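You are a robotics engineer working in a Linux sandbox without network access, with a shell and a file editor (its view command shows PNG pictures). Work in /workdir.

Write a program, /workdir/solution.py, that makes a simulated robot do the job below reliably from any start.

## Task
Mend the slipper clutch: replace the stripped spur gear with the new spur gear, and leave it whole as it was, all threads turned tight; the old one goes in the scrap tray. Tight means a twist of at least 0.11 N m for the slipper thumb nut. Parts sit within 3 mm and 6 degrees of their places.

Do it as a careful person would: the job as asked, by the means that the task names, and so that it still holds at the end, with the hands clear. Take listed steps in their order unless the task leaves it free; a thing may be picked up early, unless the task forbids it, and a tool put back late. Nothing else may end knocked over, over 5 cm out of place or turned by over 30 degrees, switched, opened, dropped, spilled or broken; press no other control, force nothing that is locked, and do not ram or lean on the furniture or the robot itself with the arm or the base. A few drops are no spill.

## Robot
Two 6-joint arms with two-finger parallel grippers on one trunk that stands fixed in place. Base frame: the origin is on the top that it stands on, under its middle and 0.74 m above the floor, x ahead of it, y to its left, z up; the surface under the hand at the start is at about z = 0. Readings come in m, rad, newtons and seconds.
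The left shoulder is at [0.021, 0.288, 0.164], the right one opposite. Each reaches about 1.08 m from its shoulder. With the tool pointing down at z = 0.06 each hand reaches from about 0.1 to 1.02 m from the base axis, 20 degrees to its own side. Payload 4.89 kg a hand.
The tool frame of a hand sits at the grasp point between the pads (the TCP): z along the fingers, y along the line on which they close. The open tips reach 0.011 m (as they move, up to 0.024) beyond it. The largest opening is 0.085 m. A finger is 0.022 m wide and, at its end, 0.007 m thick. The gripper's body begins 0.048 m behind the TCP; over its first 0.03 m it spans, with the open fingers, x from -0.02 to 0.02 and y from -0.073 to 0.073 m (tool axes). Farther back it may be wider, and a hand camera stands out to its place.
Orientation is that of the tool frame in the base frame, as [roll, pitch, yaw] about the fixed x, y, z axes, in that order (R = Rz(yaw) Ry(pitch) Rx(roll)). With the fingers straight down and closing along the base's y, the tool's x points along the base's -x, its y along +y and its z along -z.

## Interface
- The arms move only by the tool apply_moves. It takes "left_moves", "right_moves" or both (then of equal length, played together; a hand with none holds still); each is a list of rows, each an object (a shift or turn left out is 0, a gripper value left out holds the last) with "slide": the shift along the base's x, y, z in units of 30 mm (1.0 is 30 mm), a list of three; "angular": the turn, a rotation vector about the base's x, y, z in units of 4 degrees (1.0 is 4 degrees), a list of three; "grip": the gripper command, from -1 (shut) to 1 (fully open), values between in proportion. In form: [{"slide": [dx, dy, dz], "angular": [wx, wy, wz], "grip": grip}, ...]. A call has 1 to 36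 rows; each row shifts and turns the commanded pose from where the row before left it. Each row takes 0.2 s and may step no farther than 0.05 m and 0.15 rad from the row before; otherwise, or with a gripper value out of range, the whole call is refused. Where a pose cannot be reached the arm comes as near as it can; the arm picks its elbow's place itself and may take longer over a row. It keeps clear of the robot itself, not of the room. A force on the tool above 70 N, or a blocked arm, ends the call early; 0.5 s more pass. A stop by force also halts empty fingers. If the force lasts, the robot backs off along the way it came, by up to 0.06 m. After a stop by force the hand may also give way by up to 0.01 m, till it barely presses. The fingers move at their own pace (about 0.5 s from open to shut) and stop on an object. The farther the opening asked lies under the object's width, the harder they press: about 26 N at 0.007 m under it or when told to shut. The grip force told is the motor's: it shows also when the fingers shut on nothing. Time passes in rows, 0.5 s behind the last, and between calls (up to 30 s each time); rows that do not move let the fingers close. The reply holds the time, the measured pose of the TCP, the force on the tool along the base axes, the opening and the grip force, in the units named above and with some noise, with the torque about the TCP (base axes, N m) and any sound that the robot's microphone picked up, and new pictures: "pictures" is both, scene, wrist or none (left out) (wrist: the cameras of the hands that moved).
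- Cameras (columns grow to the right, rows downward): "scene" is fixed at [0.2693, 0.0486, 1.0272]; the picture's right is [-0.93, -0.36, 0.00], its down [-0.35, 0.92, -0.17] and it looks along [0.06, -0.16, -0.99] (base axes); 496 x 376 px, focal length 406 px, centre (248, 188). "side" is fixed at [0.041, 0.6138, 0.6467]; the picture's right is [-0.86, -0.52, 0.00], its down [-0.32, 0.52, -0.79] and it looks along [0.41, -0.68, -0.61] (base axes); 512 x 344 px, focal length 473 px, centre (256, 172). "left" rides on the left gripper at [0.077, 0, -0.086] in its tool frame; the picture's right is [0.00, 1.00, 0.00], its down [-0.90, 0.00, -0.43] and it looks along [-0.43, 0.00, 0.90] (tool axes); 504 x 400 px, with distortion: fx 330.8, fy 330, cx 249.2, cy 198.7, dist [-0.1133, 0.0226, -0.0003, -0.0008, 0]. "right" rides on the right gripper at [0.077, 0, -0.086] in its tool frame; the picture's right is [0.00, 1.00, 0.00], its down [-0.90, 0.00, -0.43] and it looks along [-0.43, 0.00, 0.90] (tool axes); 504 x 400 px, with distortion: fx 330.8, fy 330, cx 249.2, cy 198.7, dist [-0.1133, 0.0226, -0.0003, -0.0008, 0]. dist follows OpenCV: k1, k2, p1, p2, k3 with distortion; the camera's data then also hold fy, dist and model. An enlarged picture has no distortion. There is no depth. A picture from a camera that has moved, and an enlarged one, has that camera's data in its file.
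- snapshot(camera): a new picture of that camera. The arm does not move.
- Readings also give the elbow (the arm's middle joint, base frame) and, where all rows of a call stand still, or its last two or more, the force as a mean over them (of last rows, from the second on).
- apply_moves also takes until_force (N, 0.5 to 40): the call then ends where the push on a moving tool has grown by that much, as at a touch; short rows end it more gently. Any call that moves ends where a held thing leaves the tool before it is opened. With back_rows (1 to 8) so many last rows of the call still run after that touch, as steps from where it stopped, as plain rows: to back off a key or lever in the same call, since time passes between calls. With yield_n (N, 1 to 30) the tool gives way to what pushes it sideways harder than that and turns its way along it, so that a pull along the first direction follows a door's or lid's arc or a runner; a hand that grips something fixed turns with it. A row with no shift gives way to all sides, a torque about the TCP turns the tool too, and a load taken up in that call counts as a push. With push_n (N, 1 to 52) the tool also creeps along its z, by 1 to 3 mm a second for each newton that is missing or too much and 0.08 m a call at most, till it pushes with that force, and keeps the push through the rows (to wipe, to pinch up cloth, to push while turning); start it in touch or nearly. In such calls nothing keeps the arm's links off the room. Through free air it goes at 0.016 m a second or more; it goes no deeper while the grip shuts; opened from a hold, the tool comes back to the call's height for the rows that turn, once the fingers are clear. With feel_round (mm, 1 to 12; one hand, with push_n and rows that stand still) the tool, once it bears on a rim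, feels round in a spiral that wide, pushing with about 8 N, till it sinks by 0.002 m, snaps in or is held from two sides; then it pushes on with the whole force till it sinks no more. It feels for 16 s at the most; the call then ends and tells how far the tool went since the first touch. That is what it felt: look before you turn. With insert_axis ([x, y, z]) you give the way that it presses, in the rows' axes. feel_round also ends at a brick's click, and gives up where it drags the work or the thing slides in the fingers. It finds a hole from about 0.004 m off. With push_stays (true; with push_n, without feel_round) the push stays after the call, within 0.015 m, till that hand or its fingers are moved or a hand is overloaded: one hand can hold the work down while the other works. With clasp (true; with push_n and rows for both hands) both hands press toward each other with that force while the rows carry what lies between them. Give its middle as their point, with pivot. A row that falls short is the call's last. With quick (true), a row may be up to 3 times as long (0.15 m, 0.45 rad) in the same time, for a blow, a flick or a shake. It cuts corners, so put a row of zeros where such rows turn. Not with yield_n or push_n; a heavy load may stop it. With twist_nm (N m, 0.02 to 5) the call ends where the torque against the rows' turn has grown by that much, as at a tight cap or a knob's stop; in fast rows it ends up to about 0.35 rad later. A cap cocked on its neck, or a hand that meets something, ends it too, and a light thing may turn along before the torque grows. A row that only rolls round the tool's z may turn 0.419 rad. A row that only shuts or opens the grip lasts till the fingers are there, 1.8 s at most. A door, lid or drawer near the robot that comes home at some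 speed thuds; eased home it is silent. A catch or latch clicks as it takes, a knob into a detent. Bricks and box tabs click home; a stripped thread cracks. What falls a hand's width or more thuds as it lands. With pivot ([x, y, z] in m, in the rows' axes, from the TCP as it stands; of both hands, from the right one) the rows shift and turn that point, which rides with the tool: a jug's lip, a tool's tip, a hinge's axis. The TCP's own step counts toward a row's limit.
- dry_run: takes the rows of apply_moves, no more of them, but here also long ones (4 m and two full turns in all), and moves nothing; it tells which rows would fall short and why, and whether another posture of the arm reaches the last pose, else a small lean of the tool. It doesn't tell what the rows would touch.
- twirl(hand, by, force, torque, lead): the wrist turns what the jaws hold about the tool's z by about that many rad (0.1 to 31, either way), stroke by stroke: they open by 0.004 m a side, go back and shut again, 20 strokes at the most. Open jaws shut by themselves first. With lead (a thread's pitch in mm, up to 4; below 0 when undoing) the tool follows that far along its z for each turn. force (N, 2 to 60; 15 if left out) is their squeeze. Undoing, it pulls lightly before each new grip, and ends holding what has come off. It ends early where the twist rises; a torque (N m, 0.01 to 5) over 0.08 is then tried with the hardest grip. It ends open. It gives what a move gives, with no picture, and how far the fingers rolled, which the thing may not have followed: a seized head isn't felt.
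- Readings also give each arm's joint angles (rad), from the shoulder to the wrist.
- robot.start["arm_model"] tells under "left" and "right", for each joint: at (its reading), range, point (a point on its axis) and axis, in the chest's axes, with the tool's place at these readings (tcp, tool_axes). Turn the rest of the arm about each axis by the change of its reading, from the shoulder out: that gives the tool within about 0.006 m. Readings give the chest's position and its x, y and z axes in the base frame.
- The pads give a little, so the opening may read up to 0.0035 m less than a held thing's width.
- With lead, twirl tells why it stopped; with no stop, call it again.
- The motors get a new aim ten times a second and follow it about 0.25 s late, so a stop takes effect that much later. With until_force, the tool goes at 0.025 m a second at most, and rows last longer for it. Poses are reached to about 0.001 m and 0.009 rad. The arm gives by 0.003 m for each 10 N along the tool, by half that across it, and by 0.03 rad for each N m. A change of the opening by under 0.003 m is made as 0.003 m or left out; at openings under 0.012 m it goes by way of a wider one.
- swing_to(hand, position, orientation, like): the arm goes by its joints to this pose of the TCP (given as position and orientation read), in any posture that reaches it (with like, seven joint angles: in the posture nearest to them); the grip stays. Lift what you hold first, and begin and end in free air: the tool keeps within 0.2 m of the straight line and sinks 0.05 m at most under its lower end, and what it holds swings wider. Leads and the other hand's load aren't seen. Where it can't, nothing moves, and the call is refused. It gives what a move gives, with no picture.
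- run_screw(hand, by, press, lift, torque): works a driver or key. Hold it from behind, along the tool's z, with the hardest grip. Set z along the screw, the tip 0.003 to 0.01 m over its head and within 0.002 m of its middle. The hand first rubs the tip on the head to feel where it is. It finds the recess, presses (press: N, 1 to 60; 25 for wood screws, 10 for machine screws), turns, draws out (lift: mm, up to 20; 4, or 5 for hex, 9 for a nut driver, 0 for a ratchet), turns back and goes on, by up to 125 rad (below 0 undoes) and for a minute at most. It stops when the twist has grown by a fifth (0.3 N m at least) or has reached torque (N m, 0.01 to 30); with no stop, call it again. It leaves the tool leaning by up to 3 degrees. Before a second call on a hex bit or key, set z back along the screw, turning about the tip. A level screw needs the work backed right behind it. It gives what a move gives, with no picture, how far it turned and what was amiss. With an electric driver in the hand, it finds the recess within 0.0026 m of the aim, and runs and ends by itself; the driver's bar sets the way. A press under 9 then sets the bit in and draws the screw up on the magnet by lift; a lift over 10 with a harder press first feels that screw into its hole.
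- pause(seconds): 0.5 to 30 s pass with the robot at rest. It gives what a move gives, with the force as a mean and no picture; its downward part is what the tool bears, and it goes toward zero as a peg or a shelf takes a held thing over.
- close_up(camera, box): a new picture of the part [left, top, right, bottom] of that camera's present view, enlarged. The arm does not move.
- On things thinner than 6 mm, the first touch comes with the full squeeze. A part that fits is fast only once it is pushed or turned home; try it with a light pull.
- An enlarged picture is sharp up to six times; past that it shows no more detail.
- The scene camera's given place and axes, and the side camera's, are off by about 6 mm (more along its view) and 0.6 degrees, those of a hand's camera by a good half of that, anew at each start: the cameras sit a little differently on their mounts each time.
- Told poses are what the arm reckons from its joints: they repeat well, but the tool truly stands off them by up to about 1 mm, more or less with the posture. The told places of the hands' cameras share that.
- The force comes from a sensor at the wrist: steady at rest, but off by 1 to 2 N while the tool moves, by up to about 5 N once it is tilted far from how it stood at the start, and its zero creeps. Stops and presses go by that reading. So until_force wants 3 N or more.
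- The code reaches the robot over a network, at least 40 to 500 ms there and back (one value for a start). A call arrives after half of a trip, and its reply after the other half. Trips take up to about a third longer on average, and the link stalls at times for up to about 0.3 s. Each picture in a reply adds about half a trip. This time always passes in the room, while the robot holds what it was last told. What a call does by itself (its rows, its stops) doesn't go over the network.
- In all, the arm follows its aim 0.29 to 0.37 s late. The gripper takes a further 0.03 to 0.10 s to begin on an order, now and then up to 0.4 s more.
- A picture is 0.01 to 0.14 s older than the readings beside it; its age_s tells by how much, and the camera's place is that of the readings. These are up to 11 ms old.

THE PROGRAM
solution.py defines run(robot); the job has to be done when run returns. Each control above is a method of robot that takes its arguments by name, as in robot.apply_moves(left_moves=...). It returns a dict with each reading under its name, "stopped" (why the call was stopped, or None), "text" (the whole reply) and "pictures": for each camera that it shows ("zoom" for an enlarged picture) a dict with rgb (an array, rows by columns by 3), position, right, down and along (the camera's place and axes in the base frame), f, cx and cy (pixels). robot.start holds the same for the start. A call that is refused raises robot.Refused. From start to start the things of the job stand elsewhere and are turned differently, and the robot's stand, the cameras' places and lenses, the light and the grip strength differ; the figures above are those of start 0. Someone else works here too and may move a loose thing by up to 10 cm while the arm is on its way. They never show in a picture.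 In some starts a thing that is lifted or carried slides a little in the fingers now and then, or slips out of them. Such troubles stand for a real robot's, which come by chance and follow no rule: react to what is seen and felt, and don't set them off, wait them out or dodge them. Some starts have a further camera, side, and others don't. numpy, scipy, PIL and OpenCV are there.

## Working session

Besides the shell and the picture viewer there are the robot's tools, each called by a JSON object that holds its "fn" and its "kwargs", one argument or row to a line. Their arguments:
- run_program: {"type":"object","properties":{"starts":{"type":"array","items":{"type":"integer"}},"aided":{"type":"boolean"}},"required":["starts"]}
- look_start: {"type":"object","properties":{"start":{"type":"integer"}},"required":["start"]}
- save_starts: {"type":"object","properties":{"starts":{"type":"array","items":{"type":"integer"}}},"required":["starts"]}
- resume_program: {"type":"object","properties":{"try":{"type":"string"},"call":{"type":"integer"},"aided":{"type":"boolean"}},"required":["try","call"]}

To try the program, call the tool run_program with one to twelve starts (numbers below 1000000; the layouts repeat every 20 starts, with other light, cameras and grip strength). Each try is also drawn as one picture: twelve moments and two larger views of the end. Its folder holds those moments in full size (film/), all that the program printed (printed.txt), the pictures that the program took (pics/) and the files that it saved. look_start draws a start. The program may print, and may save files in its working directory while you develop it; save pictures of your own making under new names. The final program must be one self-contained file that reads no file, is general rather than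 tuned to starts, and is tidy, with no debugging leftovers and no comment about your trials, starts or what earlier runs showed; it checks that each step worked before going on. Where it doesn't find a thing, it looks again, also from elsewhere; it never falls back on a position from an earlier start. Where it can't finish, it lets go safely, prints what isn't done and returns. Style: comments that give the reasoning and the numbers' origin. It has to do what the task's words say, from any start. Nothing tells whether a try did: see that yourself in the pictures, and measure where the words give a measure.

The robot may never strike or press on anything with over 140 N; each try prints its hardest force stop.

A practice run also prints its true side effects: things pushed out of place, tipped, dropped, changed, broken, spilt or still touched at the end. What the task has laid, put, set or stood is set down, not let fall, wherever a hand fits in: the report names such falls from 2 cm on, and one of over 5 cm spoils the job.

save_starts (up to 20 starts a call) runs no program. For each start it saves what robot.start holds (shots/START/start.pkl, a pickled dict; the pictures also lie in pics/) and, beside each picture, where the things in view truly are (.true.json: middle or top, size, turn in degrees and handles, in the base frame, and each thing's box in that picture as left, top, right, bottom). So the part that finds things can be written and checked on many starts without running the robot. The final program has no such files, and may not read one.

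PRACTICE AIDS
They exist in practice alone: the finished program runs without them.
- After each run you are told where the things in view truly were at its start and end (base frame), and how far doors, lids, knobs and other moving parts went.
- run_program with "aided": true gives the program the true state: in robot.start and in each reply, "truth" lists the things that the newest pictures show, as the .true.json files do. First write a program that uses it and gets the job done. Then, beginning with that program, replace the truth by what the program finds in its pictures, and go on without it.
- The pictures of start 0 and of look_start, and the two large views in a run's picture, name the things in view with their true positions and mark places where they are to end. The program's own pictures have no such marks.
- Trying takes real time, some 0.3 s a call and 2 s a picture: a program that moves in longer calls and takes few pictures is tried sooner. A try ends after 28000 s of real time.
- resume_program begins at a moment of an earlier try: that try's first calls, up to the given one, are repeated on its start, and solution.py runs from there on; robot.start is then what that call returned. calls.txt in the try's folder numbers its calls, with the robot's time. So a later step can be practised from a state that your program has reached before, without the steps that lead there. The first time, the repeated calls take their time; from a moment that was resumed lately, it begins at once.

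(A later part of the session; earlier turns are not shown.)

```bash
cd /workdir && sed -n 260,800p solution.py
```

```text
    def sample(self, image, points, border=cv2.BORDER_CONSTANT):
        pixels = self.project(points).astype(np.float32)
        pixels = pixels.reshape(-1, *pixels.shape[-2:])
        return cv2.remap(image, pixels, None, cv2.INTER_LINEAR, borderMode=border)

    def colours_at(self, points):
        return self.sample(self.picture["rgb"], points)

    def edges(self, blur):
        """The edges as (cos, sin) of twice their normal's angle, blurred by so many pixels.

        They are taken from log colours and scaled to the strongest one nearby, so a faint
        edge counts as much as a bright one, down to three times the picture's grain.
        """
        if not self.fields:
            image = cv2.GaussianBlur(np.log(self.picture["rgb"].astype(np.float32) + 20), (0, 0), 1.2)
            image = 1.5 * image - image.mean(2, keepdims=True)  # hue counts more than shading
            gx, gy = cv2.Sobel(image, -1, 1, 0), cv2.Sobel(image, -1, 0, 1)
            field = np.dstack([(gx * gx - gy * gy).sum(2), (2 * gx * gy).sum(2)])
            power = np.linalg.norm(field, axis=2) + 1e-9
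            self.fields[0] = field / (cv2.dilate(power, np.ones((5, 5))) + 9 * np.median(power))[..., None]
        blur = max(round(blur), 1)
        if blur not in self.fields:
            gain = float(np.hypot(1, blur / 1.1))  # keeps a lone edge at its height
            self.fields[blur] = cv2.GaussianBlur(self.fields[0], (0, 0), blur) * gain
        return self.fields[blur]


def tints(rgb):
    """Log red/green and log green/blue, which hardly change with the light's strength."""
    log = np.log(rgb.astype(np.float32) + 8)
    return log[..., :2] - log[..., 1:]


def white_balance(rgb):
    """Gains that take out a camera's cast, told by the grey table that fills most of a whole picture."""
    seen = tints(cv2.blur(rgb, (5, 5))).reshape(-1, 2)
    table = np.median(seen[np.linalg.norm(seen - np.median(seen, axis=0), axis=1) < 0.15], axis=0)
    red, blue = TABLE_TINT - table
    gains = np.exp([red, 0, -blue], dtype=np.float32)
    return gains / gains.min()  # none under 1, so that glare stays bright


def balanced(picture, gains):
    return {**picture, "rgb": picture["rgb"] * gains}


def coloured_like(thing, rgb):
    """Grain and reflections scatter a tint by about 0.1; strong tints also fade where a channel clips."""
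    seen = tints(rgb)
    alike = [np.linalg.norm(seen - tint, axis=-1) < 0.19 + 0.18 * np.dot(tint, tint)
             for tint in thing.colours]
    return np.any(alike, axis=0) | (thing.shiny & (rgb[..., :2].min(-1) > 240))


def colour_fits(part, view, pose):
    """A quarter of the skin is enough, since glare can turn a whole face white."""
    skin = pose.world(part.skin(pose.local(view.origin)))
    return coloured_like(part, view.colours_at(skin)).mean() > 0.25


def match(thing, views, pose, steps, blur):
    """How well the outline lies on edges after each step (shift, tilt and spin) from pose."""
    turns = Rot.from_rotvec(steps[:, 3:] * [1, 1, 0]) * Rot.from_rotvec(steps[:, 5:] * UP)
    frames = (pose.R * turns).as_matrix().transpose(0, 2, 1)
    scores = []
    for view in views:
        lines = thing.outline(pose.local(view.origin))
        points = lines[:, :3] @ frames + (pose.p + steps[:, :3])[:, None]
        way = view.project(points + 0.1 * MM * lines[:, 3:] @ frames) - view.project(points)
        u, v = way[..., 0], way[..., 1]
        field = view.sample(view.edges(blur * view.scale(pose.p)), points)
        along = (field[..., 0] * (v * v - u * u) - field[..., 1] * 2 * u * v) / (u * u + v * v + 1e-9)
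        # Seen edge-on, a gear's holes shrink to a line that any straight edge would match.
        facing = np.abs(frames[:, 2] @ unit(view.origin - pose.p)) if thing.holes else 1.0
        scores.append(along.clip(-0.3, 1.2).mean(1) * np.clip(4 * facing - 1, 0, 1))
    return np.mean(scores, axis=0)


def strongest(poses):
    return max(poses, key=lambda pose: pose.score)


def fit(thing, views, pose, reach, rise=0.0, tilt=0.0, spin=0.0):
    """The best match within reach (level), rise (along the first line of sight), tilt and spin.

    Steps are scattered over the whole range on blurred edges; the best few that differ are
    then closed in on, by the cross-entropy method, while the blur shrinks.
    """
    rng = np.random.default_rng(0)
    sight = views[0].origin - pose.p
    mixing = np.eye(6)
    mixing[2, :3] = sight / sight[2]
    cell = max(1.2 * MM, 3 / views[0].scale(pose.p))
    lever = cell / (thing.width / 2)
    depth = lever * sight[2] if len(views) == 1 else 2 * cell  # one view tells depth by size alone
    grain = np.array([cell, cell, depth, 3 * lever, 3 * lever, lever])
    span = np.array([reach, reach, rise, tilt, tilt, spin])

    def best(steps, blur, count):
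        return steps[np.argsort(-match(thing, views, pose, steps @ mixing, blur))[:count]]

    count = int(np.clip(2 * np.prod(np.maximum(2 * span / grain, 1)), 200, 6000))
    seeds, found = best(rng.uniform(-span, span, (count, 6)), 0.6 * cell, 100), []
    while len(seeds) and len(found) < 4:
        mean = seeds[0]
        seeds = seeds[np.linalg.norm((seeds - mean) / grain, axis=1) > 1.5]
        spread = np.diag(np.minimum(span, grain) ** 2)
        for blur in np.geomspace(cell / 2, cell / 8, 10):
            elite = best(rng.multivariate_normal(mean, spread, 100).clip(-span, span), blur, 12)
            spread = 0.25 * spread + 0.75 * (elite - mean).T @ (elite - mean) / len(elite)
            mean = elite.mean(0)
        step = mean @ mixing
        there = Pose(pose.p + step[:3], pose.R * Rot.from_rotvec(step[3:] * [1, 1, 0]) * about_z(step[5]))
        found.append(replace(there, score=match(thing, views, there, np.zeros((1, 6)), cell / 8)[0]))
    return strongest(found)


def fit_part(part, views, pose, reach, rise=0.0, tilt=0.0):
    return fit(part, views, pose, reach, rise, tilt, HOLE_PITCH * 0.55 if part.holes else 0.0)


def attitudes(part):
    """Orientations such that any way the part can lie is within 25 degrees of one of them."""
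    lies = [(0, 0), *product([45], range(0, 360, 60)), *product([90], range(0, 180, 45))]
    upright = [Rot.from_euler("yz", lie, degrees=True) for lie in lies]
    return upright + [R * FLIP for R in upright if part is NUT]


class Plan:
    """A picture redrawn as a map, from straight above, of the level through middle."""

    def __init__(self, view, middle, half, cell, last_row=np.inf):
        ticks = np.arange(-half, half, cell)
        self.cell, self.level = cell, middle[2]
        self.points = middle + np.stack(np.meshgrid(ticks, ticks, [0.0], indexing="ij"), -1)[:, :, 0]
        rgb = view.picture["rgb"]
        self.rgb = view.sample(cv2.GaussianBlur(rgb, (0, 0), 0.8), self.points, cv2.BORDER_REPLICATE)
        pixels = view.project(self.points)
        self.seen = ((pixels > 1) & (pixels < [rgb.shape[1] - 2, min(rgb.shape[0] - 2, last_row)])).all(-1)

    def mask(self, thing):
        return coloured_like(thing, self.rgb) & self.seen

    def near(self, point, radius):
        return np.linalg.norm(self.points - point, axis=-1) < radius

    def mean(self, image, size):
        return cv2.blur(image.astype(np.float32), (int(size / self.cell) | 1,) * 2)

    def gearbox(self):
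        """The middle of the blue that has wood all round it, unlike the blue on arms and leaflet."""
        blue = (tints(self.rgb)[..., 0] < -0.17) & self.seen
        wood = self.mean(self.mask(BOARD), 0.22)
        merit = np.minimum(self.mean(blue, 0.13), 0.1) * (wood > 0.3) * wood
        if merit.max() < 0.01:
            return None
        peak = self.points.reshape(-1, 3)[merit.argmax()]
        return self.rectangle(blue & self.near(peak, 0.11), 0.06)

    def rectangle(self, mask, gap):
        """The pose of the rectangle round the largest patch of mask, with gaps up to gap closed."""
        patch = cv2.morphologyEx(mask.astype(np.uint8), cv2.MORPH_OPEN, np.ones((2, 2)))
        joined = cv2.dilate(patch, np.ones((int(gap / self.cell),) * 2))
        count, labels = cv2.connectedComponents(joined)
        if count < 2:
            return None
        inside = (labels == np.bincount(labels[patch > 0]).argmax()) & (patch > 0)
        points = self.points[inside][:, :2].astype(np.float32)
        middle, (across, along), degrees = cv2.minAreaRect(points / MM)
        yaw = degrees * DEG + (np.pi / 2 if across > along else 0)
        return Pose(np.append(np.array(middle) * MM, self.level), about_z(wrap(yaw, 0, np.pi)))

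    def changed_since(self, earlier):
        """Where the colour is 15 % outside what the earlier plan has within 3 mm."""
        now, then = (np.log(plan.rgb.astype(np.float32) + 8) for plan in (self, earlier))
        near = np.ones((2 * round(3 * MM / self.cell) + 1,) * 2)
        beyond = np.maximum(cv2.erode(then, near) - now, now - cv2.dilate(then, near))
        return (beyond.max(-1) > 0.15) & self.seen & earlier.seen

    def blobs(self, part, weight, count):
        """The likeliest places: patches of the part's colour that differ from most of their surround."""
        light = np.log(self.rgb.astype(np.float32).mean(2) + 8)
        texture = np.abs(light - self.mean(light, 8 * MM))  # all that tells steel from the grey table
        inner = self.mean(np.dstack([tints(self.rgb), light / 2, 5 * texture]), 0.7 * part.width)
        ways = np.round(ring((part.width + 6 * MM) / self.cell, 0, 8)[:, :2]).astype(int)
        contrast = [np.linalg.norm(inner - np.roll(inner, way, (0, 1)), axis=-1) for way in ways]
        merit = np.sort(contrast, axis=0)[1] * self.mean(self.mask(part), 0.7 * part.width) * weight
        for _ in range(count):
            if merit.max() < 0.03:
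                return
            patch = self.near(self.points.reshape(-1, 3)[merit.argmax()], 0.6 * part.width + 6 * MM)
            middle = self.points[patch & (merit > 0.5 * merit.max())].mean(0)
            merit[patch] = 0
            yield middle


def solve_mount(sightings, top):
    """The camera's mount and the place of one point of known height, from its pixels in several views.

    Returns also each view's miss. The weights are the fit's precision and the mount's stated play.
    """
    def misses(x):
        point = np.append(x[6:], top[2])
        views = [(View(picture, x[:6]), pixel) for picture, pixel in sightings]
        off = [(view.project(point) - pixel) / view.scale(point) / (0.15 * MM) for view, pixel in views]
        return np.concatenate(off + [x[:3] / (5 * MM), x[3:6] / (0.4 * DEG)])

    answer = least_squares(misses, np.append(np.zeros(6), top[:2]), x_scale=MM, loss="soft_l1")
    left = np.linalg.norm(answer.fun[:-6].reshape(-1, 2), axis=1) * 0.15 * MM
    return answer.x[:6], np.append(answer.x[6:], top[2]), left


# --------------------------------------------------------------------------- moving

CARRY = 0.175               # TCP height at which the fingers and their load clear the nut by 1 cm
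ABOVE_ALL = 0.38            # TCP height at which the hand clears the leaflet too
HOVER = 0.035               # a last look is taken from this far before a grasp
LEANS = (-40 * DEG, 50 * DEG)  # beyond these the camera or the wrist comes as low as the fingers
TOUCH, GUARD = 4, 6         # N: a touch that is meant, and one that is not; the sensor is off by 2


def finger_reach(opening):
    """How far the tips stand beyond the TCP: the fingers swing forward as they close."""
    return np.interp(opening, [0.024, 0.032, 0.050, 0.060, 0.085], [0.0238, 0.023, 0.0206, 0.0185, 0.0106])


def grip_depth(part):
    """How far beyond the TCP the middle of a well gripped part is."""
    return finger_reach(part.width) - part.bite


@cache
def hand_points(opening):
    """Points on the outside of fingers, body, camera and wrist, in the tool frame."""
    points = []
    # At each distance back from the tip: a finger's thickness and half its breadth.
    for back, thickness, half in ((0, 0.0075, 0.011), (0.005, 0.008, 0.011), (0.012, 0.012, 0.011),
                                  (0.022, 0.015, 0.011), (0.034, 0.017, 0.014), (0.045, 0.030, 0.020),
                                  (0.057, 0.042, 0.020)):
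        outside = min(opening / 2 + thickness, 0.073)
        points += [(x, side * y, finger_reach(opening) - back) for x, side, y in product(
            np.linspace(-half, half, 5), (1, -1), np.linspace(opening / 2, outside, 4))]
    # The undersides are sampled every 5 mm, so that the shaft cannot slip between the points.
    points += product(np.linspace(-0.02, 0.02, 9), np.linspace(-0.075, 0.075, 31), [-0.048])
    points += product(np.linspace(0.025, 0.1, 16), np.linspace(-0.0275, 0.0275, 12), [-0.07])
    points += product((-0.02, 0.02), np.linspace(-0.075, 0.075, 11), [-0.078])
    points += product([0.1], np.linspace(-0.025, 0.025, 5), [-0.1])
    wrist = [ring(radius, z, 20)[:, :3] for radius, z in ((0.04, -0.08), (0.045, -0.13), (0.065, -0.19))]
    return np.vstack([points] + wrist)


class Arm:
    """Moves one arm between poses, and remembers where the rows so far have sent it."""

    def __init__(self, robot, side):
        self.robot, self.side, self.reply = robot, side, robot.start
        self.aim = self.pose

    def read(self, name):
        return np.array(self.reply[f"{self.side}_{name}"])

    @property
    def pose(self):
        return Pose(self.read("position"), Rot.from_euler("xyz", self.read("orientation")))

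    @property
    def stopped(self):
        return self.reply["stopped"] or ""

    def split(self, R):
        """Yaw and lean. The last joint's 350 degrees of yaw are centred on the first joint's heading."""
        lean = turn_between(-UP, R.apply(UP))
        yaw = (lean.inv() * R * FLIP.inv()).as_rotvec()[2]
        return np.append(lean.as_rotvec()[:2], wrap(yaw, -self.read("joint angles")[0]))

    @property
    def upright(self):
        """The present orientation without its lean."""
        return pointing_down(self.split(self.aim.R)[2])

    def rows(self, start, end, step, turn):
        """Rows along the straight line, turning the way round that the wrist can follow."""
        a, b = self.split(start.R), self.split(end.R)
        count = int(max(np.linalg.norm(end.p - start.p) / step, np.abs(b - a).sum() / turn)) + 1
        angles = np.linspace(a, b, count + 1)
        R = Rot.from_rotvec(angles * [1, 1, 0]) * Rot.from_rotvec(angles * UP)
        return [{"slide": ((end.p - start.p) / count / 0.03).tolist(), "angular": (w / (4 * DEG)).tolist()}
                for w in (R[1:] * R[:-1].inv()).as_rotvec()]

    def can_reach(self, *poses):
        poses = (self.aim,) + poses
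        rows = [row for a, b in zip(poses, poses[1:]) for row in self.rows(a, b, 0.15, 0.8)]
        return "fall short" not in self.robot.dry_run(**{f"{self.side}_moves": rows[:36]})["text"]

    def play(self, rows, **options):
        self.reply = self.robot.apply_moves(**{f"{self.side}_moves": rows}, **options)

    def go(self, goal, step=0.03, **options):
        """Whether it got there. A move can fall short without a stop, so that is measured and made up."""
        for _ in range(2):
            rows = self.rows(self.aim, goal, step, 0.14)
            for first in range(0, len(rows), 36):
                self.play(rows[first:first + 36], **options)
                if self.stopped:
                    self.aim = self.pose
                    return False
            off = goal.relative(self.pose)
            if np.linalg.norm(off.p) < 3 * MM and off.R.magnitude() < 3 * DEG:
                self.aim = goal if np.linalg.norm(off.p) < 1.5 * MM else self.pose
                return True
            self.aim = self.pose
        return False

    def settle(self, goal, point=np.zeros(3)):
        """Brings a point of the tool frame to goal; the joints stick by up to 1 mm, so it takes nudges."""
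        for _ in range(4):
            miss = goal - self.pose.world(point)
            if np.hypot(miss[0], miss[1]) < 0.35 * MM and abs(miss[2]) < 0.7 * MM:
                return
            if not self.go(self.aim.shifted(miss if np.linalg.norm(miss) > 1.5 * MM else 0.7 * miss)):
                return

    def grip(self, opening):
        self.play([{"grip": float(np.clip(2 * opening / 0.085 - 1, -1, 1))}])

    def feel_round(self):
        self.play([{}] * 3, push_n=5, feel_round=2.5, insert_axis=[0, 0, -1])
        self.aim = self.pose

    def twirl(self, **options):
        self.reply = self.robot.twirl(hand=self.side, **options)
        self.aim = self.pose

    def resting_twist(self):
        """The torque about the vertical, averaged over four readings to halve its 0.02 N m of noise."""
        readings = []
        for _ in range(4):
            self.reply = self.robot.pause(seconds=0.5)
            readings.append(self.read("ft_torque")[2])
        return np.mean(readings)


class Camera:
    """The camera on an arm's hand."""

    def __init__(self, arm):
        self.arm, self.mount = arm, np.zeros(6)
        self.lens = arm.robot.start["pictures"][arm.side]
        self.gains = white_balance(self.lens["rgb"])
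        self.place = arm.pose.local(self.lens["position"])
        self.ways = {way: arm.pose.R.inv().apply(self.lens[way]) for way in ("right", "down", "along")}

    def whole(self):
        picture = self.arm.robot.snapshot(camera=self.arm.side)["pictures"][self.arm.side]
        return View(balanced(picture, self.gains), self.mount)

    def zoom(self, point, radius):
        """An enlarged view of a ball round point, or None if that is outside the picture."""
        tool = self.arm.pose
        ways = {way: tool.R.apply(vector) for way, vector in self.ways.items()}
        view = View({**self.lens, **ways, "position": tool.world(self.place)}, self.mount)
        size, pixel = np.array(self.lens["rgb"].shape[1::-1]), view.project(point)
        if (pixel < 0).any() or (pixel > size).any():
            return None
        half = size * np.clip(radius * view.scale(point) / size[1], 1 / 12, 1 / 2)  # sharp up to six times
        middle = pixel.clip(half, size - half)
        box = [int(edge) for edge in (*(middle - half), *(middle + half))]
        picture = self.arm.robot.close_up(camera=self.arm.side, box=box)["pictures"]["zoom"]
        return View(balanced(picture, self.gains), self.mount)

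    def see(self, part, pose, reach, rise=0.0, tilt=0.0, least=GOOD_MATCH):
        """The part's pose if it is near pose, else None.

        One view tells height and tilt less well than they are known beforehand, so they
        are changed, by up to rise and tilt, only if that matches clearly better.
        """
        view = self.zoom(pose.p, part.width / 2 + reach + rise / 2 + 4 * MM)
        if view is None:
            return None
        found = fit_part(part, [view], pose, reach)
        if rise or tilt:
            free = fit_part(part, [view], found if found.score > least else pose, reach, rise, tilt)
            # A leaning drum mimics the spring's helix, so there it has to be far better.
            found = free if free.score > found.score + (0.15 if part is SPRING else 0.03) else found
        return found if found.score > least and colour_fits(part, view, found) else None


@dataclass(frozen=True, eq=False)
class Block:
    """Something in the hand's way: a rectangle grown by a radius, reaching from the table up to top."""
    pose: Pose
    half: tuple
    radius: float
    top: float

    def distance(self, points):
        local = np.abs((points - self.pose.p) @ about_z(self.pose.yaw).as_matrix())[..., :2]
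        return np.linalg.norm(np.maximum(local - self.half, 0), axis=-1) - self.radius


# -------------------------------------------------------------------------- the job

class Job:
    TRIES = 7

    def __init__(self, robot):
        self.robot = robot
        self.arm = Arm(robot, "left")
        self.camera = Camera(self.arm)
        self.where = {}         # the last seen pose of each thing that lies somewhere
        self.shaft = None       # the shaft's foot on the table, turned as the gearbox is
        self.first_views = {}   # how the table looked from each outlook before anything was moved
        self.leaflet = LEAFLET_FOOT  # moves back if a part is found beyond it
        self.peg = []           # a block for the peg on which the new gear waits
        self.spent = []         # spots on the board that turned out not to be free
        self.balked = []        # grasps on the way to which the hand met something
        self.held = None        # the part in the fingers ...
        self.hold = None        # ... and its pose in the tool frame
        self.mesh = None        # the spin at which the stripped gear meshed with the pinion
        self.twist = 0.0        # N m with which the nut was last turned

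    def run(self):
        steps = [("finding the gearbox", self.survey),
                 ("finding the new gear and the tray", self.take_stock)]
        steps += [(f"taking off the {part.name}", lambda part=part: self.take_off(part))
                  for part in (NUT, SPRING, PLATE)]
        steps += [("putting the stripped gear in the tray", self.scrap)]
        steps += [("fitting the new gear", lambda: self.fit_on(NEW_GEAR, HUB)),
                  ("fitting the plate", lambda: self.fit_on(PLATE, NEW_GEAR)),
                  ("fitting the spring", lambda: self.fit_on(SPRING, PLATE)),
                  ("screwing on the thumb nut", self.fit_nut),
                  ("tightening the thumb nut", self.tighten),
                  ("checking the tray", self.check_tray)]
        while steps and self.persist(*steps[0]):
            steps.pop(0)
        if self.held:
            self.persist(f"setting down the {self.held.name}", self.park)
        self.persist("moving clear", self.move_clear)
        if steps:
            print("Not done: " + "; ".join(name for name, _ in steps))
        else:
            print(f"The clutch is mended, with its thumb nut tightened to {self.twist:.2f} N m.")

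    def persist(self, name, step):
        for attempt in range(self.TRIES):
            try:
                if attempt:
                    self.back_off()
                step()
                return True
            except (Setback, self.robot.Refused) as setback:
                print(f"{name}: {setback}")
        return False

    # ---- what is in the way

    def blocks(self, without=None):
        """All that stands on the board or the table."""
        blocks = self.peg + [Block(self.shaft, (0, 0), 2.5 * MM, SHAFT_TIP)]
        blocks += [Block(self.shaft.carrying(Pose(np.array([x, y, 0]))), (half_x, half_y), 0, top)
                   for x, y, half_x, half_y, top in GEARBOX]
        for thing, pose in self.where.items():
            if thing is TRAY:
                x, y = TRAY.rims[0]
                walls = [((side * x, 0, 0), (0, y)) for side in (1, -1)]
                walls += [((0, side * y, 0), (x, 0)) for side in (1, -1)]
                blocks += [Block(pose.carrying(Pose(np.array(middle) * 0.96)), half, 1.5 * MM, pose.p[2])
                           for middle, half in walls]
                blocks.append(Block(pose, (x, y), 0, pose.p[2] - TRAY_DEPTH))
            elif isinstance(thing, Part) and thing is not without:
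                blocks.append(Block(Pose(pose.p), (0, 0), thing.width / 2,
                                    pose.p[2] + thing.half_height(pose.axis)))
        return blocks

    def board_block(self):
        return Block(self.where[BOARD], BOARD.rims[0], 0, BOARD.top)

    def ahead(self, points):
        """How far points are from the board's middle line, toward the leaflet."""
        return (points - self.where[BOARD].p) @ self.where[BOARD].R.apply([1, 0, 0])

    def ground(self, points, blocks):
        """The height of what is under each point, or within 1.5 mm of that."""
        height = ((self.ahead(points) - self.leaflet) * LEAFLET_SLOPE).clip(0, LEAFLET_TOP)
        for block in blocks + [self.board_block()]:
            height = np.maximum(height, (block.distance(points) < 1.5 * MM) * block.top)
        return height

    def overlap(self, tool, hand, blocks):
        """How far the hand would have to rise to stay 1 mm above everything."""
        points = tool.world(hand)
        return max((self.ground(points, blocks) + MM - points[:, 2]).max(), 0.0)

    def reachable(self, tool):
        return self.arm.can_reach(tool.no_lower_than(CARRY), tool)

    @property
    def work_yaw(self):
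        """The fingers close across the gearbox, clear of the pinion, with the wrist near mid range."""
        return wrap(self.shaft.yaw + np.pi / 2, -50 * DEG, np.pi)

    # ---- going about

    def check_load(self):
        widest = self.arm.read("opening") + 5 * MM  # it reads up to 3.5 mm under a held thing's width
        if self.held and ("left the tool" in self.arm.stopped or self.held.width > widest):
            lost, self.held = self.held, None
            raise Setback(f"the {lost.name} slipped out of the fingers")

    def try_move(self, goal, **options):
        arrived = self.arm.go(goal, **options)
        self.check_load()
        return arrived

    def move(self, goal, **options):
        if not self.try_move(goal, **options):
            raise Setback("the hand was stopped on its way")

    def travel(self, goal):
        """Up, across and down. The way down ends at a touch, in case something has been moved."""
        start = self.arm.aim
        in_line = apart(start.p, goal.p) < 8 * MM and (start.R.inv() * goal.R).magnitude() < 6 * DEG
        level = max(min(start.p[2], CARRY) if in_line else CARRY, goal.p[2])
        if start.p[2] < min(level, CARRY) - 3 * MM:
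            self.move(start.at(min(level, CARRY)))
        elif start.p[2] > level + 0.05:
            self.try_move(goal.at(start.p[2]))  # may be out of reach, and need not be met
        self.move(goal.at(level))
        if goal.p[2] < level:
            self.move(goal, until_force=GUARD)

    def back_off(self):
        """Straight up, with the load if it comes freely and without it if it is caught."""
        self.arm.aim = self.arm.pose
        above = self.arm.aim.no_lower_than(CARRY)
        if self.held and not self.try_move(above, until_force=GUARD):
            self.let_go()
        self.move(above)

    def move_clear(self):
```

```bash
cd /workdir && sed -n 800,1391p solution.py
```

```text
    def move_clear(self):
        if self.held:
            self.arm.go(self.arm.aim.at(0.02), step=2 * MM, until_force=TOUCH)
            self.let_go()
        self.travel(Pose(at_height(self.arm.aim.p, ABOVE_ALL), self.arm.upright))

    # ---- finding things

    def survey(self):
        """Clears the right arm away, finds the gearbox and calibrates the hand camera on its nut."""
        other = Arm(self.robot, "right")
        other.go(other.aim.at(0.52), step=0.045)
        other.go(Pose(np.array([0.47, -0.28, 0.52]), other.aim.R), step=0.045)
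        self.move(self.arm.aim.at(ABOVE_ALL), step=0.045)
        for view in self.wide_views():
            plan = Plan(view, np.array([0.35, 0, BASE.top]), 0.55, 4 * MM)
            base = plan.gearbox()
            if base is None:
                continue
            wood = plan.rectangle(plan.mask(BOARD) & plan.near(base.p, 0.26), 0.02)
            self.where[BOARD] = Pose(at_height(base.p, BOARD.top), wood.R)  # near enough to aim by
            view = self.overview()
            if self.map_out(view):
                self.calibrate()
                self.map_out(View(view.picture, self.camera.mount))
                return
        raise Setback("the gearbox is not in any picture")

    def wide_views(self):
        """The fixed cameras' views, then the hand camera's from places over the table."""
        for name in ("scene", "side"):
            if name in self.robot.start["pictures"]:
                picture = self.robot.snapshot(camera=name)["pictures"][name]
                yield View(balanced(picture, white_balance(picture["rgb"])))
        for x, y in product((0.3, 0.45), (0.0, 0.2, -0.1)):
            self.travel(Pose(np.array([x, y, ABOVE_ALL]), pointing_down(0, 0.2)))
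            yield self.camera.whole()

    def overview(self, x=0.0, y=0.0):
        """From here the whole board is in the picture above the fingers, and those clear the leaflet."""
        board = self.where[BOARD]
        place = at_height(board.world([x + 0.04, y, 0]), 0.31)
        self.travel(Pose(place, pointing_down(board.yaw, 0.2)))
        return self.camera.whole()

    def plan_of(self, view, z, middle=None):
        """The open fingers come into the picture below row 245."""
        middle = view.origin if middle is None else middle
        return Plan(view, at_height(middle, z), 0.36, 1.5 * MM, last_row=245)

    def map_out(self, view):
        """Whether board and gearbox are in this overview; notes where they are, and the tray too."""
        plan = self.plan_of(view, BOARD.top)
        board, base = plan.rectangle(plan.mask(BOARD), 0.01), self.plan_of(view, BASE.top).gearbox()
        if board is None or base is None:
            return False
        board = fit(BOARD, [view], board, 0.015, spin=6 * DEG)
        # The housing can hide so much of the foot's blue that its length is taken for its breadth.
        base = strongest(fit(BASE, [view], Pose(base.p, base.R * about_z(turn)), 0.025, spin=6 * DEG)
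                         for turn in (0, np.pi / 2))
        if min(board.score, base.score) < GOOD_MATCH:
            return False
        self.where[BOARD] = board
        base = base.at(0)
        if self.shaft is None or apart(self.shaft.p, base.p) > 8 * MM:
            self.shaft = base
        # The pinion is the brass disc 32 mm to one side of the shaft; the foot is 4 mm longer there.
        pinion = ring(4 * MM, 0.09, 12, (0, -0.028))[:, :3]
        sides = [Pose(base.p, base.R * about_z(turn)) for turn in (0, np.pi)]
        brass = [tints(view.colours_at(side.world(pinion)))[..., 1].mean() for side in sides]
        side = sides[int(np.argmax(brass))]
        self.shaft = Pose(side.world([0, 0.004, 0]) if self.shaft is base else self.shaft.p, side.R)
        return True

    def calibrate(self):
        """Looks at the nut from several sides, since the camera is up to 1 cm off its told place."""
        top, sightings = at_height(self.shaft.p, NUT.seat + NUT.height / 2), []
        self.arm.grip(0.06)
        for x, y, z, yaw in ((0, 0, 0.21, 15), (0, 0, 0.165, 15), (0, 0, 0.165, -60), (0, 0, 0.165, -165),
                             (0.03, 0.02, 0.21, -90), (-0.02, -0.02, 0.18, -90), (0, 0, 0.165, -90)):
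            self.try_move(Pose(at_height(top, z) + [x, y, 0], pointing_down(yaw * DEG)))
            middle = top - NUT.height / 2 * UP
            view = self.camera.zoom(middle, 0.028)
            nut = view and fit_part(NUT, [view], Pose(middle), 0.014, 0.015)
            if nut and nut.score > GOOD_MATCH:
                sightings.append((view.picture, view.project(nut.p + NUT.height / 2 * UP)))
        while len(sightings) >= 5:
            mount, top, misses = solve_mount(sightings, top)
            if misses.max() < MM:
                break
            del sightings[misses.argmax()]
        else:
            raise Setback("too few views agree on where the thumb nut is")
        self.camera.mount = mount
        self.shaft = Pose(at_height(top, 0), self.shaft.R)
        for part in (OLD_GEAR, PLATE, SPRING, NUT):
            self.where[part] = self.seated(part)

    def seated(self, part):
        return Pose(at_height(self.shaft.p, part.seat))

    def on_shaft(self, pose):
        return apart(pose.p, self.shaft.p) < 6 * MM and pose.p[2] > HUB.seat

    def take_stock(self):
        """Also takes a picture from each outlook, against which a part that goes astray will stand out."""
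        self.first_views = dict(self.overviews())
        self.find_tray()
        spare = self.search(NEW_GEAR)
        if spare.p[2] > BOARD.top + NEW_GEAR.height:
            self.peg = [Block(Pose(spare.p), (0, 0), 9 * MM, spare.p[2] + 3 * MM)]

    def overviews(self):
        """The overview of the board, then views from beside it."""
        if not self.held:
            self.arm.grip(0.085)
        for outlook in ((0, 0), (0.06, 0), (0, 0.12), (-0.06, 0), (0, -0.12)):
            try:
                view = self.overview(*outlook)
            except Setback:
                continue
            if not any(outlook):
                self.map_out(view)
            yield outlook, view

    def find_tray(self):
        for _, view in self.overviews():
            plan = self.plan_of(view, TRAY.top - 5 * MM)
            rough = plan.rectangle(plan.mask(TRAY) & self.before_leaflet(plan), 6 * MM)
            if rough is None:
                continue
            top = TRAY.top - BOARD.top * (self.board_block().distance(rough.p) > 0)
            close = self.camera.zoom(rough.p, 0.07)
            tray = close and fit(TRAY, [close], rough.at(top), 8 * MM, spin=8 * DEG)
            if tray and tray.score > GOOD_MATCH:
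                self.where[TRAY] = tray
                return tray
        raise Setback("the tray is not in any picture")

    def before_leaflet(self, plan):
        """Leaves out the parts that are only printed on the leaflet."""
        return self.ahead(plan.points) < LEAFLET_FOOT + 0.015

    def search(self, part):
        """Finds a part wherever and however it lies. A weak match counts only for want of a better."""
        self.where.pop(part, None)
        finds = []
        for guess in self.guesses(part):
            if all(apart(guess.p, found.p) > 0.01 for found in finds):
                finds += filter(None, [self.measure(part, guess)])
            if finds and finds[-1].score > GOOD_MATCH + 0.05:
                break
        if not finds:
            raise Setback(f"the {part.name} is not in any picture")
        found = self.where[part] = strongest(finds)
        self.leaflet = max(self.leaflet, self.ahead(found.p) + part.width / 2)
        return found

    def guesses(self, part):
        """Rough poses of what may be the part, from one outlook after another."""
        for outlook, view in self.overviews():
            guesses = []
            for place in self.likely_places(part, view, self.first_views.get(outlook, view)):
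                guesses += filter(None, [self.identify(part, view.origin, place)])
                if guesses and guesses[-1].score > GOOD_MATCH + 0.25:
                    break
            # Among middling matches the order of the places tells more than the scores.
            yield from sorted(guesses, key=lambda guess: -np.digitize(guess.score, [GOOD_MATCH, 0.6]))[:3]

    def likely_places(self, part, view, first_view):
        """Patches of the part's colour, above all where the picture has changed for no known reason."""
        plan, first = (self.plan_of(v, BOARD.top + part.height, view.origin) for v in (view, first_view))
        likely, changed = self.before_leaflet(plan), plan.changed_since(first).astype(float)
        for other, pose in self.where.items():
            if other is TRAY:  # which is as red as the plate
                likely &= Block(pose, TRAY.rims[0], 0.01, 0).distance(plan.points) > 0
            elif isinstance(other, Part):
                larger = (view.origin[2] - plan.level) / (view.origin[2] - pose.p[2])
                middle = view.origin + larger * (pose.p - view.origin)
                changed[plan.near(middle, larger * other.width / 2 + 6 * MM)] *= 0.1
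        return plan.blobs(part, likely + 10 * plan.mean(changed, 0.7 * part.width), 6)

    def identify(self, part, eye, place):
        """A first pose for the part, if it is what the hand camera sees toward place."""
        sight = np.linspace(eye, place + 0.05 * (place - eye), 200)
        under = self.ground(sight, self.blocks()) + part.height / 2
        place = sight[np.argmax(sight[:, 2] <= under)] if (sight[:, 2] <= under).any() else place
        view = self.camera.zoom(place, part.width / 2 + 0.015)
        best, reach = None, 5 * MM + part.width / 10
        for R in attitudes(part) if view else ():
            guess = fit_part(part, [view], Pose(place, R), reach, part.width / 2, 25 * DEG)
            if guess.score > (best.score if best else PART_MATCH) and colour_fits(part, view, guess):
                best = guess
                if best.score > GOOD_MATCH + 0.2:
                    break
        if best:  # one view tells the distance poorly, but the part cannot be sunk in the table
            sunk = max(part.half_height(best.axis) - best.p[2], 0)
            return best.shifted(sunk * (eye - best.p) / (eye - best.p)[2])

    def measure(self, part, guess):
        """The part's whole pose, from close views from up to three sides."""
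        views, yaws, blocks, hand = [], [], self.blocks(), hand_points(0.085)
        if not self.held:
            self.arm.grip(0.085)
        for yaw in np.array([0, -120, -180, 90, -60, 45, -90, -150]) * DEG:
            tool = Pose(at_height(guess.p, max(CARRY, guess.p[2] + 0.07)), pointing_down(yaw))
            sight = np.linspace(guess.p, tool.world(self.camera.place), 40)[2:]
            if (len(views) == 3 or any(abs(wrap(yaw - other)) < 55 * DEG for other in yaws)
                    or (sight[:, 2] < self.ground(sight, blocks)).sum() > 2
                    or self.overlap(tool, hand, blocks) or not self.reachable(tool)):
                continue
            self.travel(tool)
            views.append(self.camera.zoom(guess.p, part.width / 2 + 0.018))
            yaws.append(yaw)
        views = [view for view in views if view]
        if len(views) < 2:
            return None
        best = fit_part(part, views, Pose(guess.p), 0.01, 0.02)  # most often it stands upright
        for R in [guess.R] + attitudes(part):
            if best.score > GOOD_MATCH + 0.2:
                break
            found = fit_part(part, views[:1], Pose(guess.p, R), 8 * MM, 0.015, 25 * DEG)
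            found = fit_part(part, views, found, MM, 0.02, 8 * DEG)
            best = strongest([best, found])
        rivals = [best]
        if part is NUT:  # the same knurled drum, with the collar at its other end
            rivals.append(Pose(best.world(sum(NUT.drums[0][1:]) * UP), best.R * FLIP))
        best = strongest(fit_part(part, views, rival, MM, 2 * MM, 8 * DEG) for rival in rivals)
        if best.score < GOOD_MATCH - 0.07 or not any(colour_fits(part, view, best) for view in views):
            return None
        if part is not NUT and best.axis[2] < 0:
            best = replace(best, R=best.R * FLIP)  # all but the nut are alike on both faces
        if best.axis[2] > np.cos((18 if part is SPRING else 3) * DEG):
            best = replace(best, R=about_z(best.yaw))  # upright, as near as can be told
            standing = self.ground(best.p[None], blocks)[0] + part.height / 2
            if abs(best.p[2] - standing) < 3 * MM:
                best = replace(best, p=at_height(best.p, standing))
        return best

    def sight(self, part, pose, reach, **options):
        """The part's pose now; if it is no longer there, its place is forgotten."""
        seen = self.camera.see(part, pose, reach, **options)
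        if seen is None:
            self.where.pop(part, None)
            raise Setback(f"the {part.name} is not where it should be")
        self.where[part] = seen
        return seen

    # ---- picking up

    def grasps(self, part, pose):
        """Tool poses and openings across the part's width, those most nearly along its axis first.

        In a tight spot the hand leans, opens less, or takes the part with one edge of its pads.
        """
        options = []
        for turn, lean in product(np.arange(-180, 180, 22.5) * DEG, np.linspace(*LEANS, 19)):
            R = pointing_down(self.work_yaw + turn, lean)
            closing = R.apply([0, 1, 0])
            askew = closing @ pose.axis
            if abs(askew) > 0.2:
                continue
            R = turn_between(closing, (closing - askew * pose.axis) / np.sqrt(1 - askew ** 2)) * R
            facing = -R.apply(UP) @ pose.axis
            slant = np.arccos(np.clip(facing if part is NUT else abs(facing), -1, 1))
            for gap, aside in product((0.014, 0.007), (0, 0.006, -0.006)):
                cost = slant + 0.03 * abs(turn) + abs(askew) / 2 + 0.06 * (gap < 0.01) + 0.4 * bool(aside)
                tool = Pose(pose.p - R.apply([aside, 0, grip_depth(part)]), R)
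                options.append((cost, tool, part.width + gap))
        return [option[1:] for option in sorted(options, key=lambda option: option[0])]

    def clear_grasps(self, part, pose):
        """The grasps that, raised a little if need be, touch nothing else on the way in."""
        blocks = self.blocks(without=part)
        for tool, opening in self.grasps(part, pose):
            hand = np.vstack([hand_points(opening), hand_points(part.width)])
            rise = self.overlap(tool, hand, blocks)
            tool = tool.shifted(rise * UP)
            shallow = rise > 8 * MM or tool.world(hand)[:, 2].min() > pose.p[2] - MM
            tried = any(apart(tool.p, other.p) < 5 * MM and (other.R.inv() * tool.R).magnitude() < 20 * DEG
                        for other in self.balked)
            if not (shallow or tried or self.overlap(tool.shifted(-HOVER * tool.axis), hand, blocks)):
                yield tool, opening

    def plan_grasp(self, part, pose):
        for tool, opening in islice(self.clear_grasps(part, pose), 300):
            if self.reachable(tool):
                return tool, opening
        self.where.pop(part, None)
        self.balked.clear()
        raise NoGrasp(f"the fingers cannot get at the {part.name}")

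    def reach_round(self, part):
        """Brings the open fingers round the part, looking on the way and again when they are there."""
        pose = self.where.get(part) or self.search(part)
        tool, opening = self.plan_grasp(part, pose)
        hover = tool.shifted(-HOVER * tool.axis)
        self.travel(hover.no_lower_than(CARRY))
        self.arm.grip(opening)
        self.balked.append(tool)  # stays if the hand does not get there
        self.travel(hover)
        shift = self.sight(part, pose, 7 * MM).p - pose.p
        if np.linalg.norm(shift) > 2 * MM:
            self.move(hover.shifted(shift))
        self.move(tool.shifted(shift), step=3 * MM, until_force=GUARD)
        self.balked.pop()
        shift = self.sight(part, self.where[part], 3 * MM).p - pose.p
        self.arm.settle(tool.p + shift)

    def pick_up(self, part):
        """Leaves the part in the fingers at carrying height."""
        if self.held is part:
            return
        self.reach_round(part)
        if self.on_shaft(self.where[part]):
            if part is NUT:
                self.unscrew()
            if part is OLD_GEAR and self.mesh is None:
                self.mesh = self.where[part].yaw
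        self.close_on(part)
        # A part that binds on the shaft or the peg must not lift what it sits on.
        self.move(self.arm.aim.shifted(0.02 * UP).no_lower_than(CARRY), step=3 * MM, until_force=GUARD)

    def close_on(self, part):
        hold = self.arm.pose.relative(self.where.pop(part))
        self.arm.grip(0)
        if abs(self.arm.read("opening") - part.width) > 3.5 * MM:
            self.arm.grip(part.width + 0.01)
            raise Setback(f"the fingers missed the {part.name}")
        if part is not NUT and hold.axis[2] > 0:
            hold = replace(hold, R=hold.R * FLIP)
        self.held, self.hold = part, Pose(hold.p * [1, 0, 1], hold.R)  # the pads centre it between them

    def let_go(self, gap=0.008):
        self.arm.grip(self.held.width + gap)
        self.held = None

    # ---- setting down

    @property
    def slant(self):
        """The angle, about the closing line, between the held part's axis and the tool's."""
        return np.arctan2(-self.hold.axis[0], -self.hold.axis[2])

    def placing(self, point, floor, yaw, extra_lean=0.0):
        """The tool pose at that yaw that stands the held part on floor, as upright as can be."""
        R = pointing_down(yaw, np.clip(extra_lean - self.slant, *LEANS))
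        middle = at_height(point, floor + self.held.half_height(R.apply(self.hold.axis)))
        return Pose(middle - R.apply(self.hold.p), R)

    def set_down(self, tool, gap):
        """Lowers the part till it is borne, and lets go; returns where it should now lie."""
        self.travel(tool.shifted(12 * MM * UP))  # it may have slid down in the fingers
        if self.try_move(tool.shifted(-10 * MM * UP), step=MM, until_force=TOUCH):
            raise Setback(f"nothing is under the {self.held.name}")
        laid = self.arm.pose.carrying(self.hold)
        self.let_go(gap)
        self.move(self.arm.aim.shifted(0.045 * UP))
        return laid

    def parking_places(self):
        """Tool poses that stand the held part on the board with room round it, the best first."""
        part, board, blocks = self.held, self.where[BOARD], self.blocks()
        half = np.array(BOARD.rims[0]) - part.width / 2 - 0.018
        spots = board.world([(x, y, 0) for x, y in product(np.linspace(-half[0], half[0], 9),
                                                           np.linspace(-half[1], half[1], 25))])
        room = np.min([block.distance(spots) for block in blocks + self.spent], axis=0) - part.width / 2
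        # Close to the trunk and the arms' feet the hand can take only a few poses.
        cramp = sum(np.maximum(radius - np.hypot(*(spots[:, :2] - foot).T), 0) for foot, radius in
                    (((0, 0), 0.2), ((0.06, 0.42), 0.3), ((0.06, -0.42), 0.36)))
        cost = np.hypot(*(spots - self.shaft.p).T[:2]) - 5 * np.minimum(room, 0.04) + 3 * cramp
        hand = np.vstack([hand_points(part.width + 0.014), hand_points(part.width)])
        for index in np.argsort(cost):
            if room[index] < 0.012:
                continue
            for turn in np.array([0, 45, -45, 90, -90, 135, -135, 180]) * DEG:
                tool = self.placing(spots[index], BOARD.top, self.work_yaw + turn)
                rise = self.overlap(tool, hand, blocks)
                if rise < 7 * MM and (rise < 2 * MM or abs(self.slant) > 10 * DEG):
                    yield spots[index], tool.shifted(max(rise - MM, 0) * UP)

    def park(self):
        """Stands the held part on bare board. A part that lay on its side is set upright by this."""
        part = self.held
        for spot, tool in islice(self.parking_places(), 100):
            if self.reachable(tool):
                break
        else:
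            raise Setback(f"there is no room for the {part.name}")
        self.travel(tool.at(CARRY))
        self.spent.append(Block(Pose(spot), (0, 0), part.width / 2, 0))  # stays if this fails
        view = self.camera.zoom(spot, part.width / 2 + 0.01) if abs(self.slant) < 10 * DEG else None
        if view:
            plan = Plan(view, spot, part.width / 2 + 4 * MM, MM)
            glare = plan.rgb[..., 0] > 240
            if (plan.seen & ~plan.mask(BOARD) & ~glare).mean() > 0.05:
                raise Setback(f"the place for the {part.name} is not bare")
        self.set_down(tool, 0.008)
        self.spent.pop()
        upright = Pose(spot + part.height / 2 * UP)
        self.where[part] = self.camera.see(part, upright, 6 * MM) or self.search(part)

    def take_off(self, part):
        self.pick_up(part)
        self.park()

    def scrap(self):
        """Sets the stripped gear down in the tray."""
        if TRAY not in self.where:
            self.find_tray()
        try:
            self.pick_up(OLD_GEAR)
        except NoGrasp:
            self.find_tray()
            if self.scrapped():  # it slipped into a corner of the tray, and has to stay there
                return
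            raise
        if abs(self.slant) > 25 * DEG:
            self.park()
            self.pick_up(OLD_GEAR)
        # Only along the tray's length is there room for the fingers beside the gear.
        tray = self.where[TRAY]
        for lean, turn, half_turn in product((0, 12, -12, 22, -22), (0, 12, -12), (0, 180)):
            stance = ((half_turn + turn) * DEG, lean * DEG)
            if self.reachable(self.in_tray(tray, *stance)):
                break
        else:
            del self.where[TRAY]
            raise Setback("the tray is out of reach")
        # From low down the gear and the fingers hide half of the rim, so that look is only a check.
        for height, reach, least in ((0.13, 5 * MM, GOOD_MATCH - 0.1), (0.04, MM, PART_MATCH - 0.1)):
            self.travel(self.in_tray(tray, *stance).shifted(height * UP))
            view = self.camera.zoom(tray.p, 0.06)
            tray = view and fit(TRAY, [view], tray, reach, spin=reach / 0.07)
            if not tray or tray.score < least:
                del self.where[TRAY]
                raise Setback("the tray is not where it was")
            self.where[TRAY] = tray
        self.where[OLD_GEAR] = self.set_down(self.in_tray(tray, *stance), 0.004)
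        self.travel(self.arm.aim.at(CARRY))
        if not self.scrapped():
            raise Setback("the stripped gear is not lying in the tray")

    def in_tray(self, tray, turn, lean):
        return self.placing(tray.p, tray.p[2] - TRAY_DEPTH, tray.yaw + turn, lean)

    def scrapped(self):
        """Whether the hand camera sees the tray where it was, and the stripped gear flat on its floor."""
        tray = self.where[TRAY]
        view = self.camera.zoom(tray.p, 0.06)
        if view:
            tray = fit(TRAY, [view], tray, 8 * MM, spin=8 * DEG)
            gear = fit_part(OLD_GEAR, [view], tray.shifted((OLD_GEAR.height / 2 - TRAY_DEPTH) * UP), 0.017)
            if tray.score > PART_MATCH and gear.score > GOOD_MATCH:
                self.where.update({TRAY: tray, OLD_GEAR: gear})
                return True
        self.where.pop(OLD_GEAR, None)
        del self.where[TRAY]
        return False

    def check_tray(self):
        if not self.held:
            self.find_tray()
            if self.scrapped():
                return
        self.scrap()

    # ---- fitting on the shaft

    def fit_to_mount(self):
        """The fingers must not foul the gearbox, and must be able to straighten round the nut."""
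        off_axis, slant = (3.5 * MM, 8 * DEG) if self.held is NUT else (8 * MM, 21 * DEG)
        sagged = self.hold.p[2] - grip_depth(self.held)
        return abs(self.hold.p[0]) < off_axis and abs(self.slant) < slant and sagged < 4 * MM

    def over_shaft(self, z):
        """The tool pose that has the held part upright on the shaft's line, with its middle at z."""
        blocks = self.blocks()
        hand = hand_points(self.held.width + 0.008)
        for turn in np.array([0, 180, 36, -36, 144, -144]) * DEG:
            yaw = self.work_yaw + turn
            if self.held is NEW_GEAR:
                spin = (self.placing(self.shaft.p, 0, yaw).carrying(self.hold)).yaw
                yaw += wrap(self.mesh - spin, 0, HOLE_PITCH)
            home = self.placing(self.shaft.p, self.held.seat - self.held.height / 2, yaw)
            if self.overlap(home, hand, blocks) < 4 * MM and self.reachable(home):
                return home.shifted((z - self.held.seat) * UP)
        self.park()
        raise Setback("the hand cannot reach the shaft as it holds the part")

    def slide_on(self, part, under, depth):
        """Lowers the part over the shaft till its middle is below depth, and keeps hold of it."""
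        self.pick_up(part)
        for _ in range(2):  # from upside down the nut takes two quarter turns
            if not self.fit_to_mount():
                self.park()
                self.pick_up(part)
        start = SHAFT_TIP + part.height / 2 + 5 * MM
        above = self.over_shaft(start)
        self.travel(above.shifted(0.06 * UP))  # from here the camera sees past the held part
        mark = self.camera.see(under, self.seated(under), 7 * MM)
        if mark is None:
            self.map_out(self.overview())
            raise Setback(f"the {under.name} is not where it was")
        self.shaft = Pose(at_height(mark.p, 0), self.shaft.R)
        self.move(self.placing(self.shaft.p, start - part.height / 2, self.arm.split(above.R)[2]))
        carried = self.arm.pose.carrying(self.hold)  # it matches less well with the pads at its sides
        seen = self.camera.see(part, carried, 4 * MM, 5 * MM, 15 * DEG, least=0.35)
        if seen:
            self.hold = self.arm.pose.relative(seen)
        if not seen or not self.fit_to_mount():
            self.park()
            raise Setback(f"the {part.name} shifted in the fingers")
        self.move(self.placing(self.shaft.p, start - part.height / 2, self.arm.split(above.R)[2]))
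        self.arm.settle(at_height(self.shaft.p, start), self.hold.p)
        # The bore can catch on the shaft's tip, and again where its thread ends.
        for _ in range(4):
            way = part.seat - 2 * MM - self.arm.pose.world(self.hold.p)[2]
            self.try_move(self.arm.aim.shifted(way * UP), step=MM, until_force=TOUCH)
            if self.arm.pose.world(self.hold.p)[2] < depth:
                return
            self.arm.feel_round()
            self.check_load()
        raise Setback(f"the {part.name} does not go down the shaft")

    def fit_on(self, part, under):
        self.slide_on(part, under, part.seat + 5 * MM)
        self.let_go()
        self.move(self.arm.aim.at(CARRY))
        self.sight(part, self.seated(part), 2.5 * MM)

    # ---- the thread

    def centre_on_nut(self):
        """Opens the fingers and sets them true to the nut; returns its height over its seat."""
        self.arm.grip(NUT.width + 0.014)
        below = self.arm.pose.world([0, 0, grip_depth(NUT)])
        view = self.camera.zoom(below, 0.024)
        nut = fit_part(NUT, [view], Pose(below), 5 * MM, 5 * MM)
        if nut.score < GOOD_MATCH:
            self.where.pop(NUT, None)
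            raise Setback("the thumb nut is not between the fingers")
        self.where[NUT] = nut
        goal = nut.p + grip_depth(NUT) * UP
        self.move(Pose(goal, self.arm.upright))
        self.arm.settle(goal)
        return nut.p[2] - NUT.seat

    def unscrew(self):
        """One twirl gives two and a half turns, and leaves the hand a little askew and off the nut."""
        for _ in range(5):
            self.arm.twirl(by=-31, lead=-PITCH_MM, torque=0.3)
            if "come off" in self.arm.stopped:
                self.where[NUT] = Pose(self.arm.pose.world([0, 0, grip_depth(NUT)]))
                return
            if self.centre_on_nut() > THREAD + 0.5 * MM:
                return
        raise Setback("the thumb nut does not come off")

    def fit_nut(self):
        self.slide_on(NUT, PLATE, NUT.seat + THREAD + 2 * MM)
        self.held = None
        if abs(self.hold.p[0]) > 1.2 * MM or abs(self.slant) > 3 * DEG:
            self.centre_on_nut()  # it has slid in the fingers, and a twirl turns about the tool's axis
        for _ in range(6):
            self.arm.twirl(by=31, lead=PITCH_MM, torque=TIGHT - 0.03)
            stiff = "twist" in self.arm.stopped
            if self.centre_on_nut() < 2 * MM and stiff:
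                return
        raise Setback("the thumb nut does not go home")

    def tighten(self):
        """Turns on in small steps till the wrist reads the twist, which grows by 0.005 N m a degree.

        It is read right after each step, since the pads creep and it fades within two seconds.
        """
        self.reach_round(NUT)
        zero, readings, self.twist = self.arm.resting_twist(), [0.0], 0.0
        self.arm.grip(0)
        while len(readings) <= 8 and self.twist < TIGHT:
            self.arm.go(Pose(self.arm.aim.p, about_z(-5 * DEG) * self.arm.aim.R))
            readings.append(self.arm.read("ft_torque")[2] - zero)
            self.twist = max(np.mean(readings[-2:]), readings[-1] - 0.03)  # a lone one needs more margin
        self.arm.grip(NUT.width + 0.014)
        if self.twist < TIGHT:
            raise Setback("the thumb nut is not tight yet")
        if self.centre_on_nut() > 2 * MM:
            raise Setback("the thumb nut is stiff but not home")


def run(robot):
    Job(robot).run()
```

```bash
cd /workdir && for d in runs/032_*; do echo "$d: $(cat $d/printed.txt)"; done; python3 dev/endsheet.py 032; cat dev/endsheet.py; ls runs/032_start223; grep -n -i "twirl" runs/032_start223/calls.txt | cut -c1-220; echo; grep -n -i "twirl" runs/032_start222/calls.txt | cut -c1-220
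```

```text
runs/032_start212: The clutch is mended, with its thumb nut tightened to 0.19 N m.
runs/032_start213: The clutch is mended, with its thumb nut tightened to 0.20 N m.
runs/032_start214: The clutch is mended, with its thumb nut tightened to 0.18 N m.
runs/032_start215: The clutch is mended, with its thumb nut tightened to 0.21 N m.
runs/032_start216: The clutch is mended, with its thumb nut tightened to 0.18 N m.
runs/032_start217: The clutch is mended, with its thumb nut tightened to 0.20 N m.
runs/032_start218: The clutch is mended, with its thumb nut tightened to 0.21 N m.
runs/032_start219: The clutch is mended, with its thumb nut tightened to 0.19 N m.
runs/032_start220: The clutch is mended, with its thumb nut tightened to 0.19 N m.
runs/032_start221: The clutch is mended, with its thumb nut tightened to 0.23 N m.
runs/032_start222: The clutch is mended, with its thumb nut tightened to 0.18 N m.
runs/032_start223: The clutch is mended, with its thumb nut tightened to 0.19 N m.
import sys; sys.path.insert(0,'/workdir/dev')
from rp import *
# for each try: the nut over the spring just before it goes on, and the last overview
ims=[]
for run in sorted(glob.glob('runs/%s_*'%sys.argv[1])):
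    calls=[l.split() for l in open(run+'/calls.txt')]
    tw=[int(c[0]) for c in calls if c[3]=='twirl']
    first=next(b for a,b in zip(tw,tw[1:]) if b-a>60)
    fs=pics_after(run,0,999)
    a=[f for c,f in fs if c<first and 'zoom' in f][-2]
    b=[f for c,f in fs if 'left' in f][-1]
    A=cv2.resize(pic(a)['rgb'],(252,200)); B=cv2.resize(pic(b)['rgb'][30:230,50:450],(400,200))
    im=np.hstack([A,B]); cv2.putText(im,run.split('start')[1],(5,20),0,0.7,(0,255,0),2); ims.append(im)
while len(ims)%2: ims.append(ims[0]*0)
Image.fromarray(np.vstack([np.hstack(ims[i:i+2]) for i in range(0,len(ims),2)])).save('/tmp/end.png')
calls.txt
film
film.png
pics
printed.txt
solution.py
66:66 151.8 s twirl
70:70 227.9 s twirl
75:75 274.9 s twirl
270:270 689.2 s twirl
278:278 766.5 s twirl
286:286 797.4 s twirl

64:64 154.3 s twirl
68:68 230.0 s twirl
72:72 264.3 s twirl
265:265 676.1 s twirl
273:273 753.7 s twirl
278:278 781.1 s twirl
```

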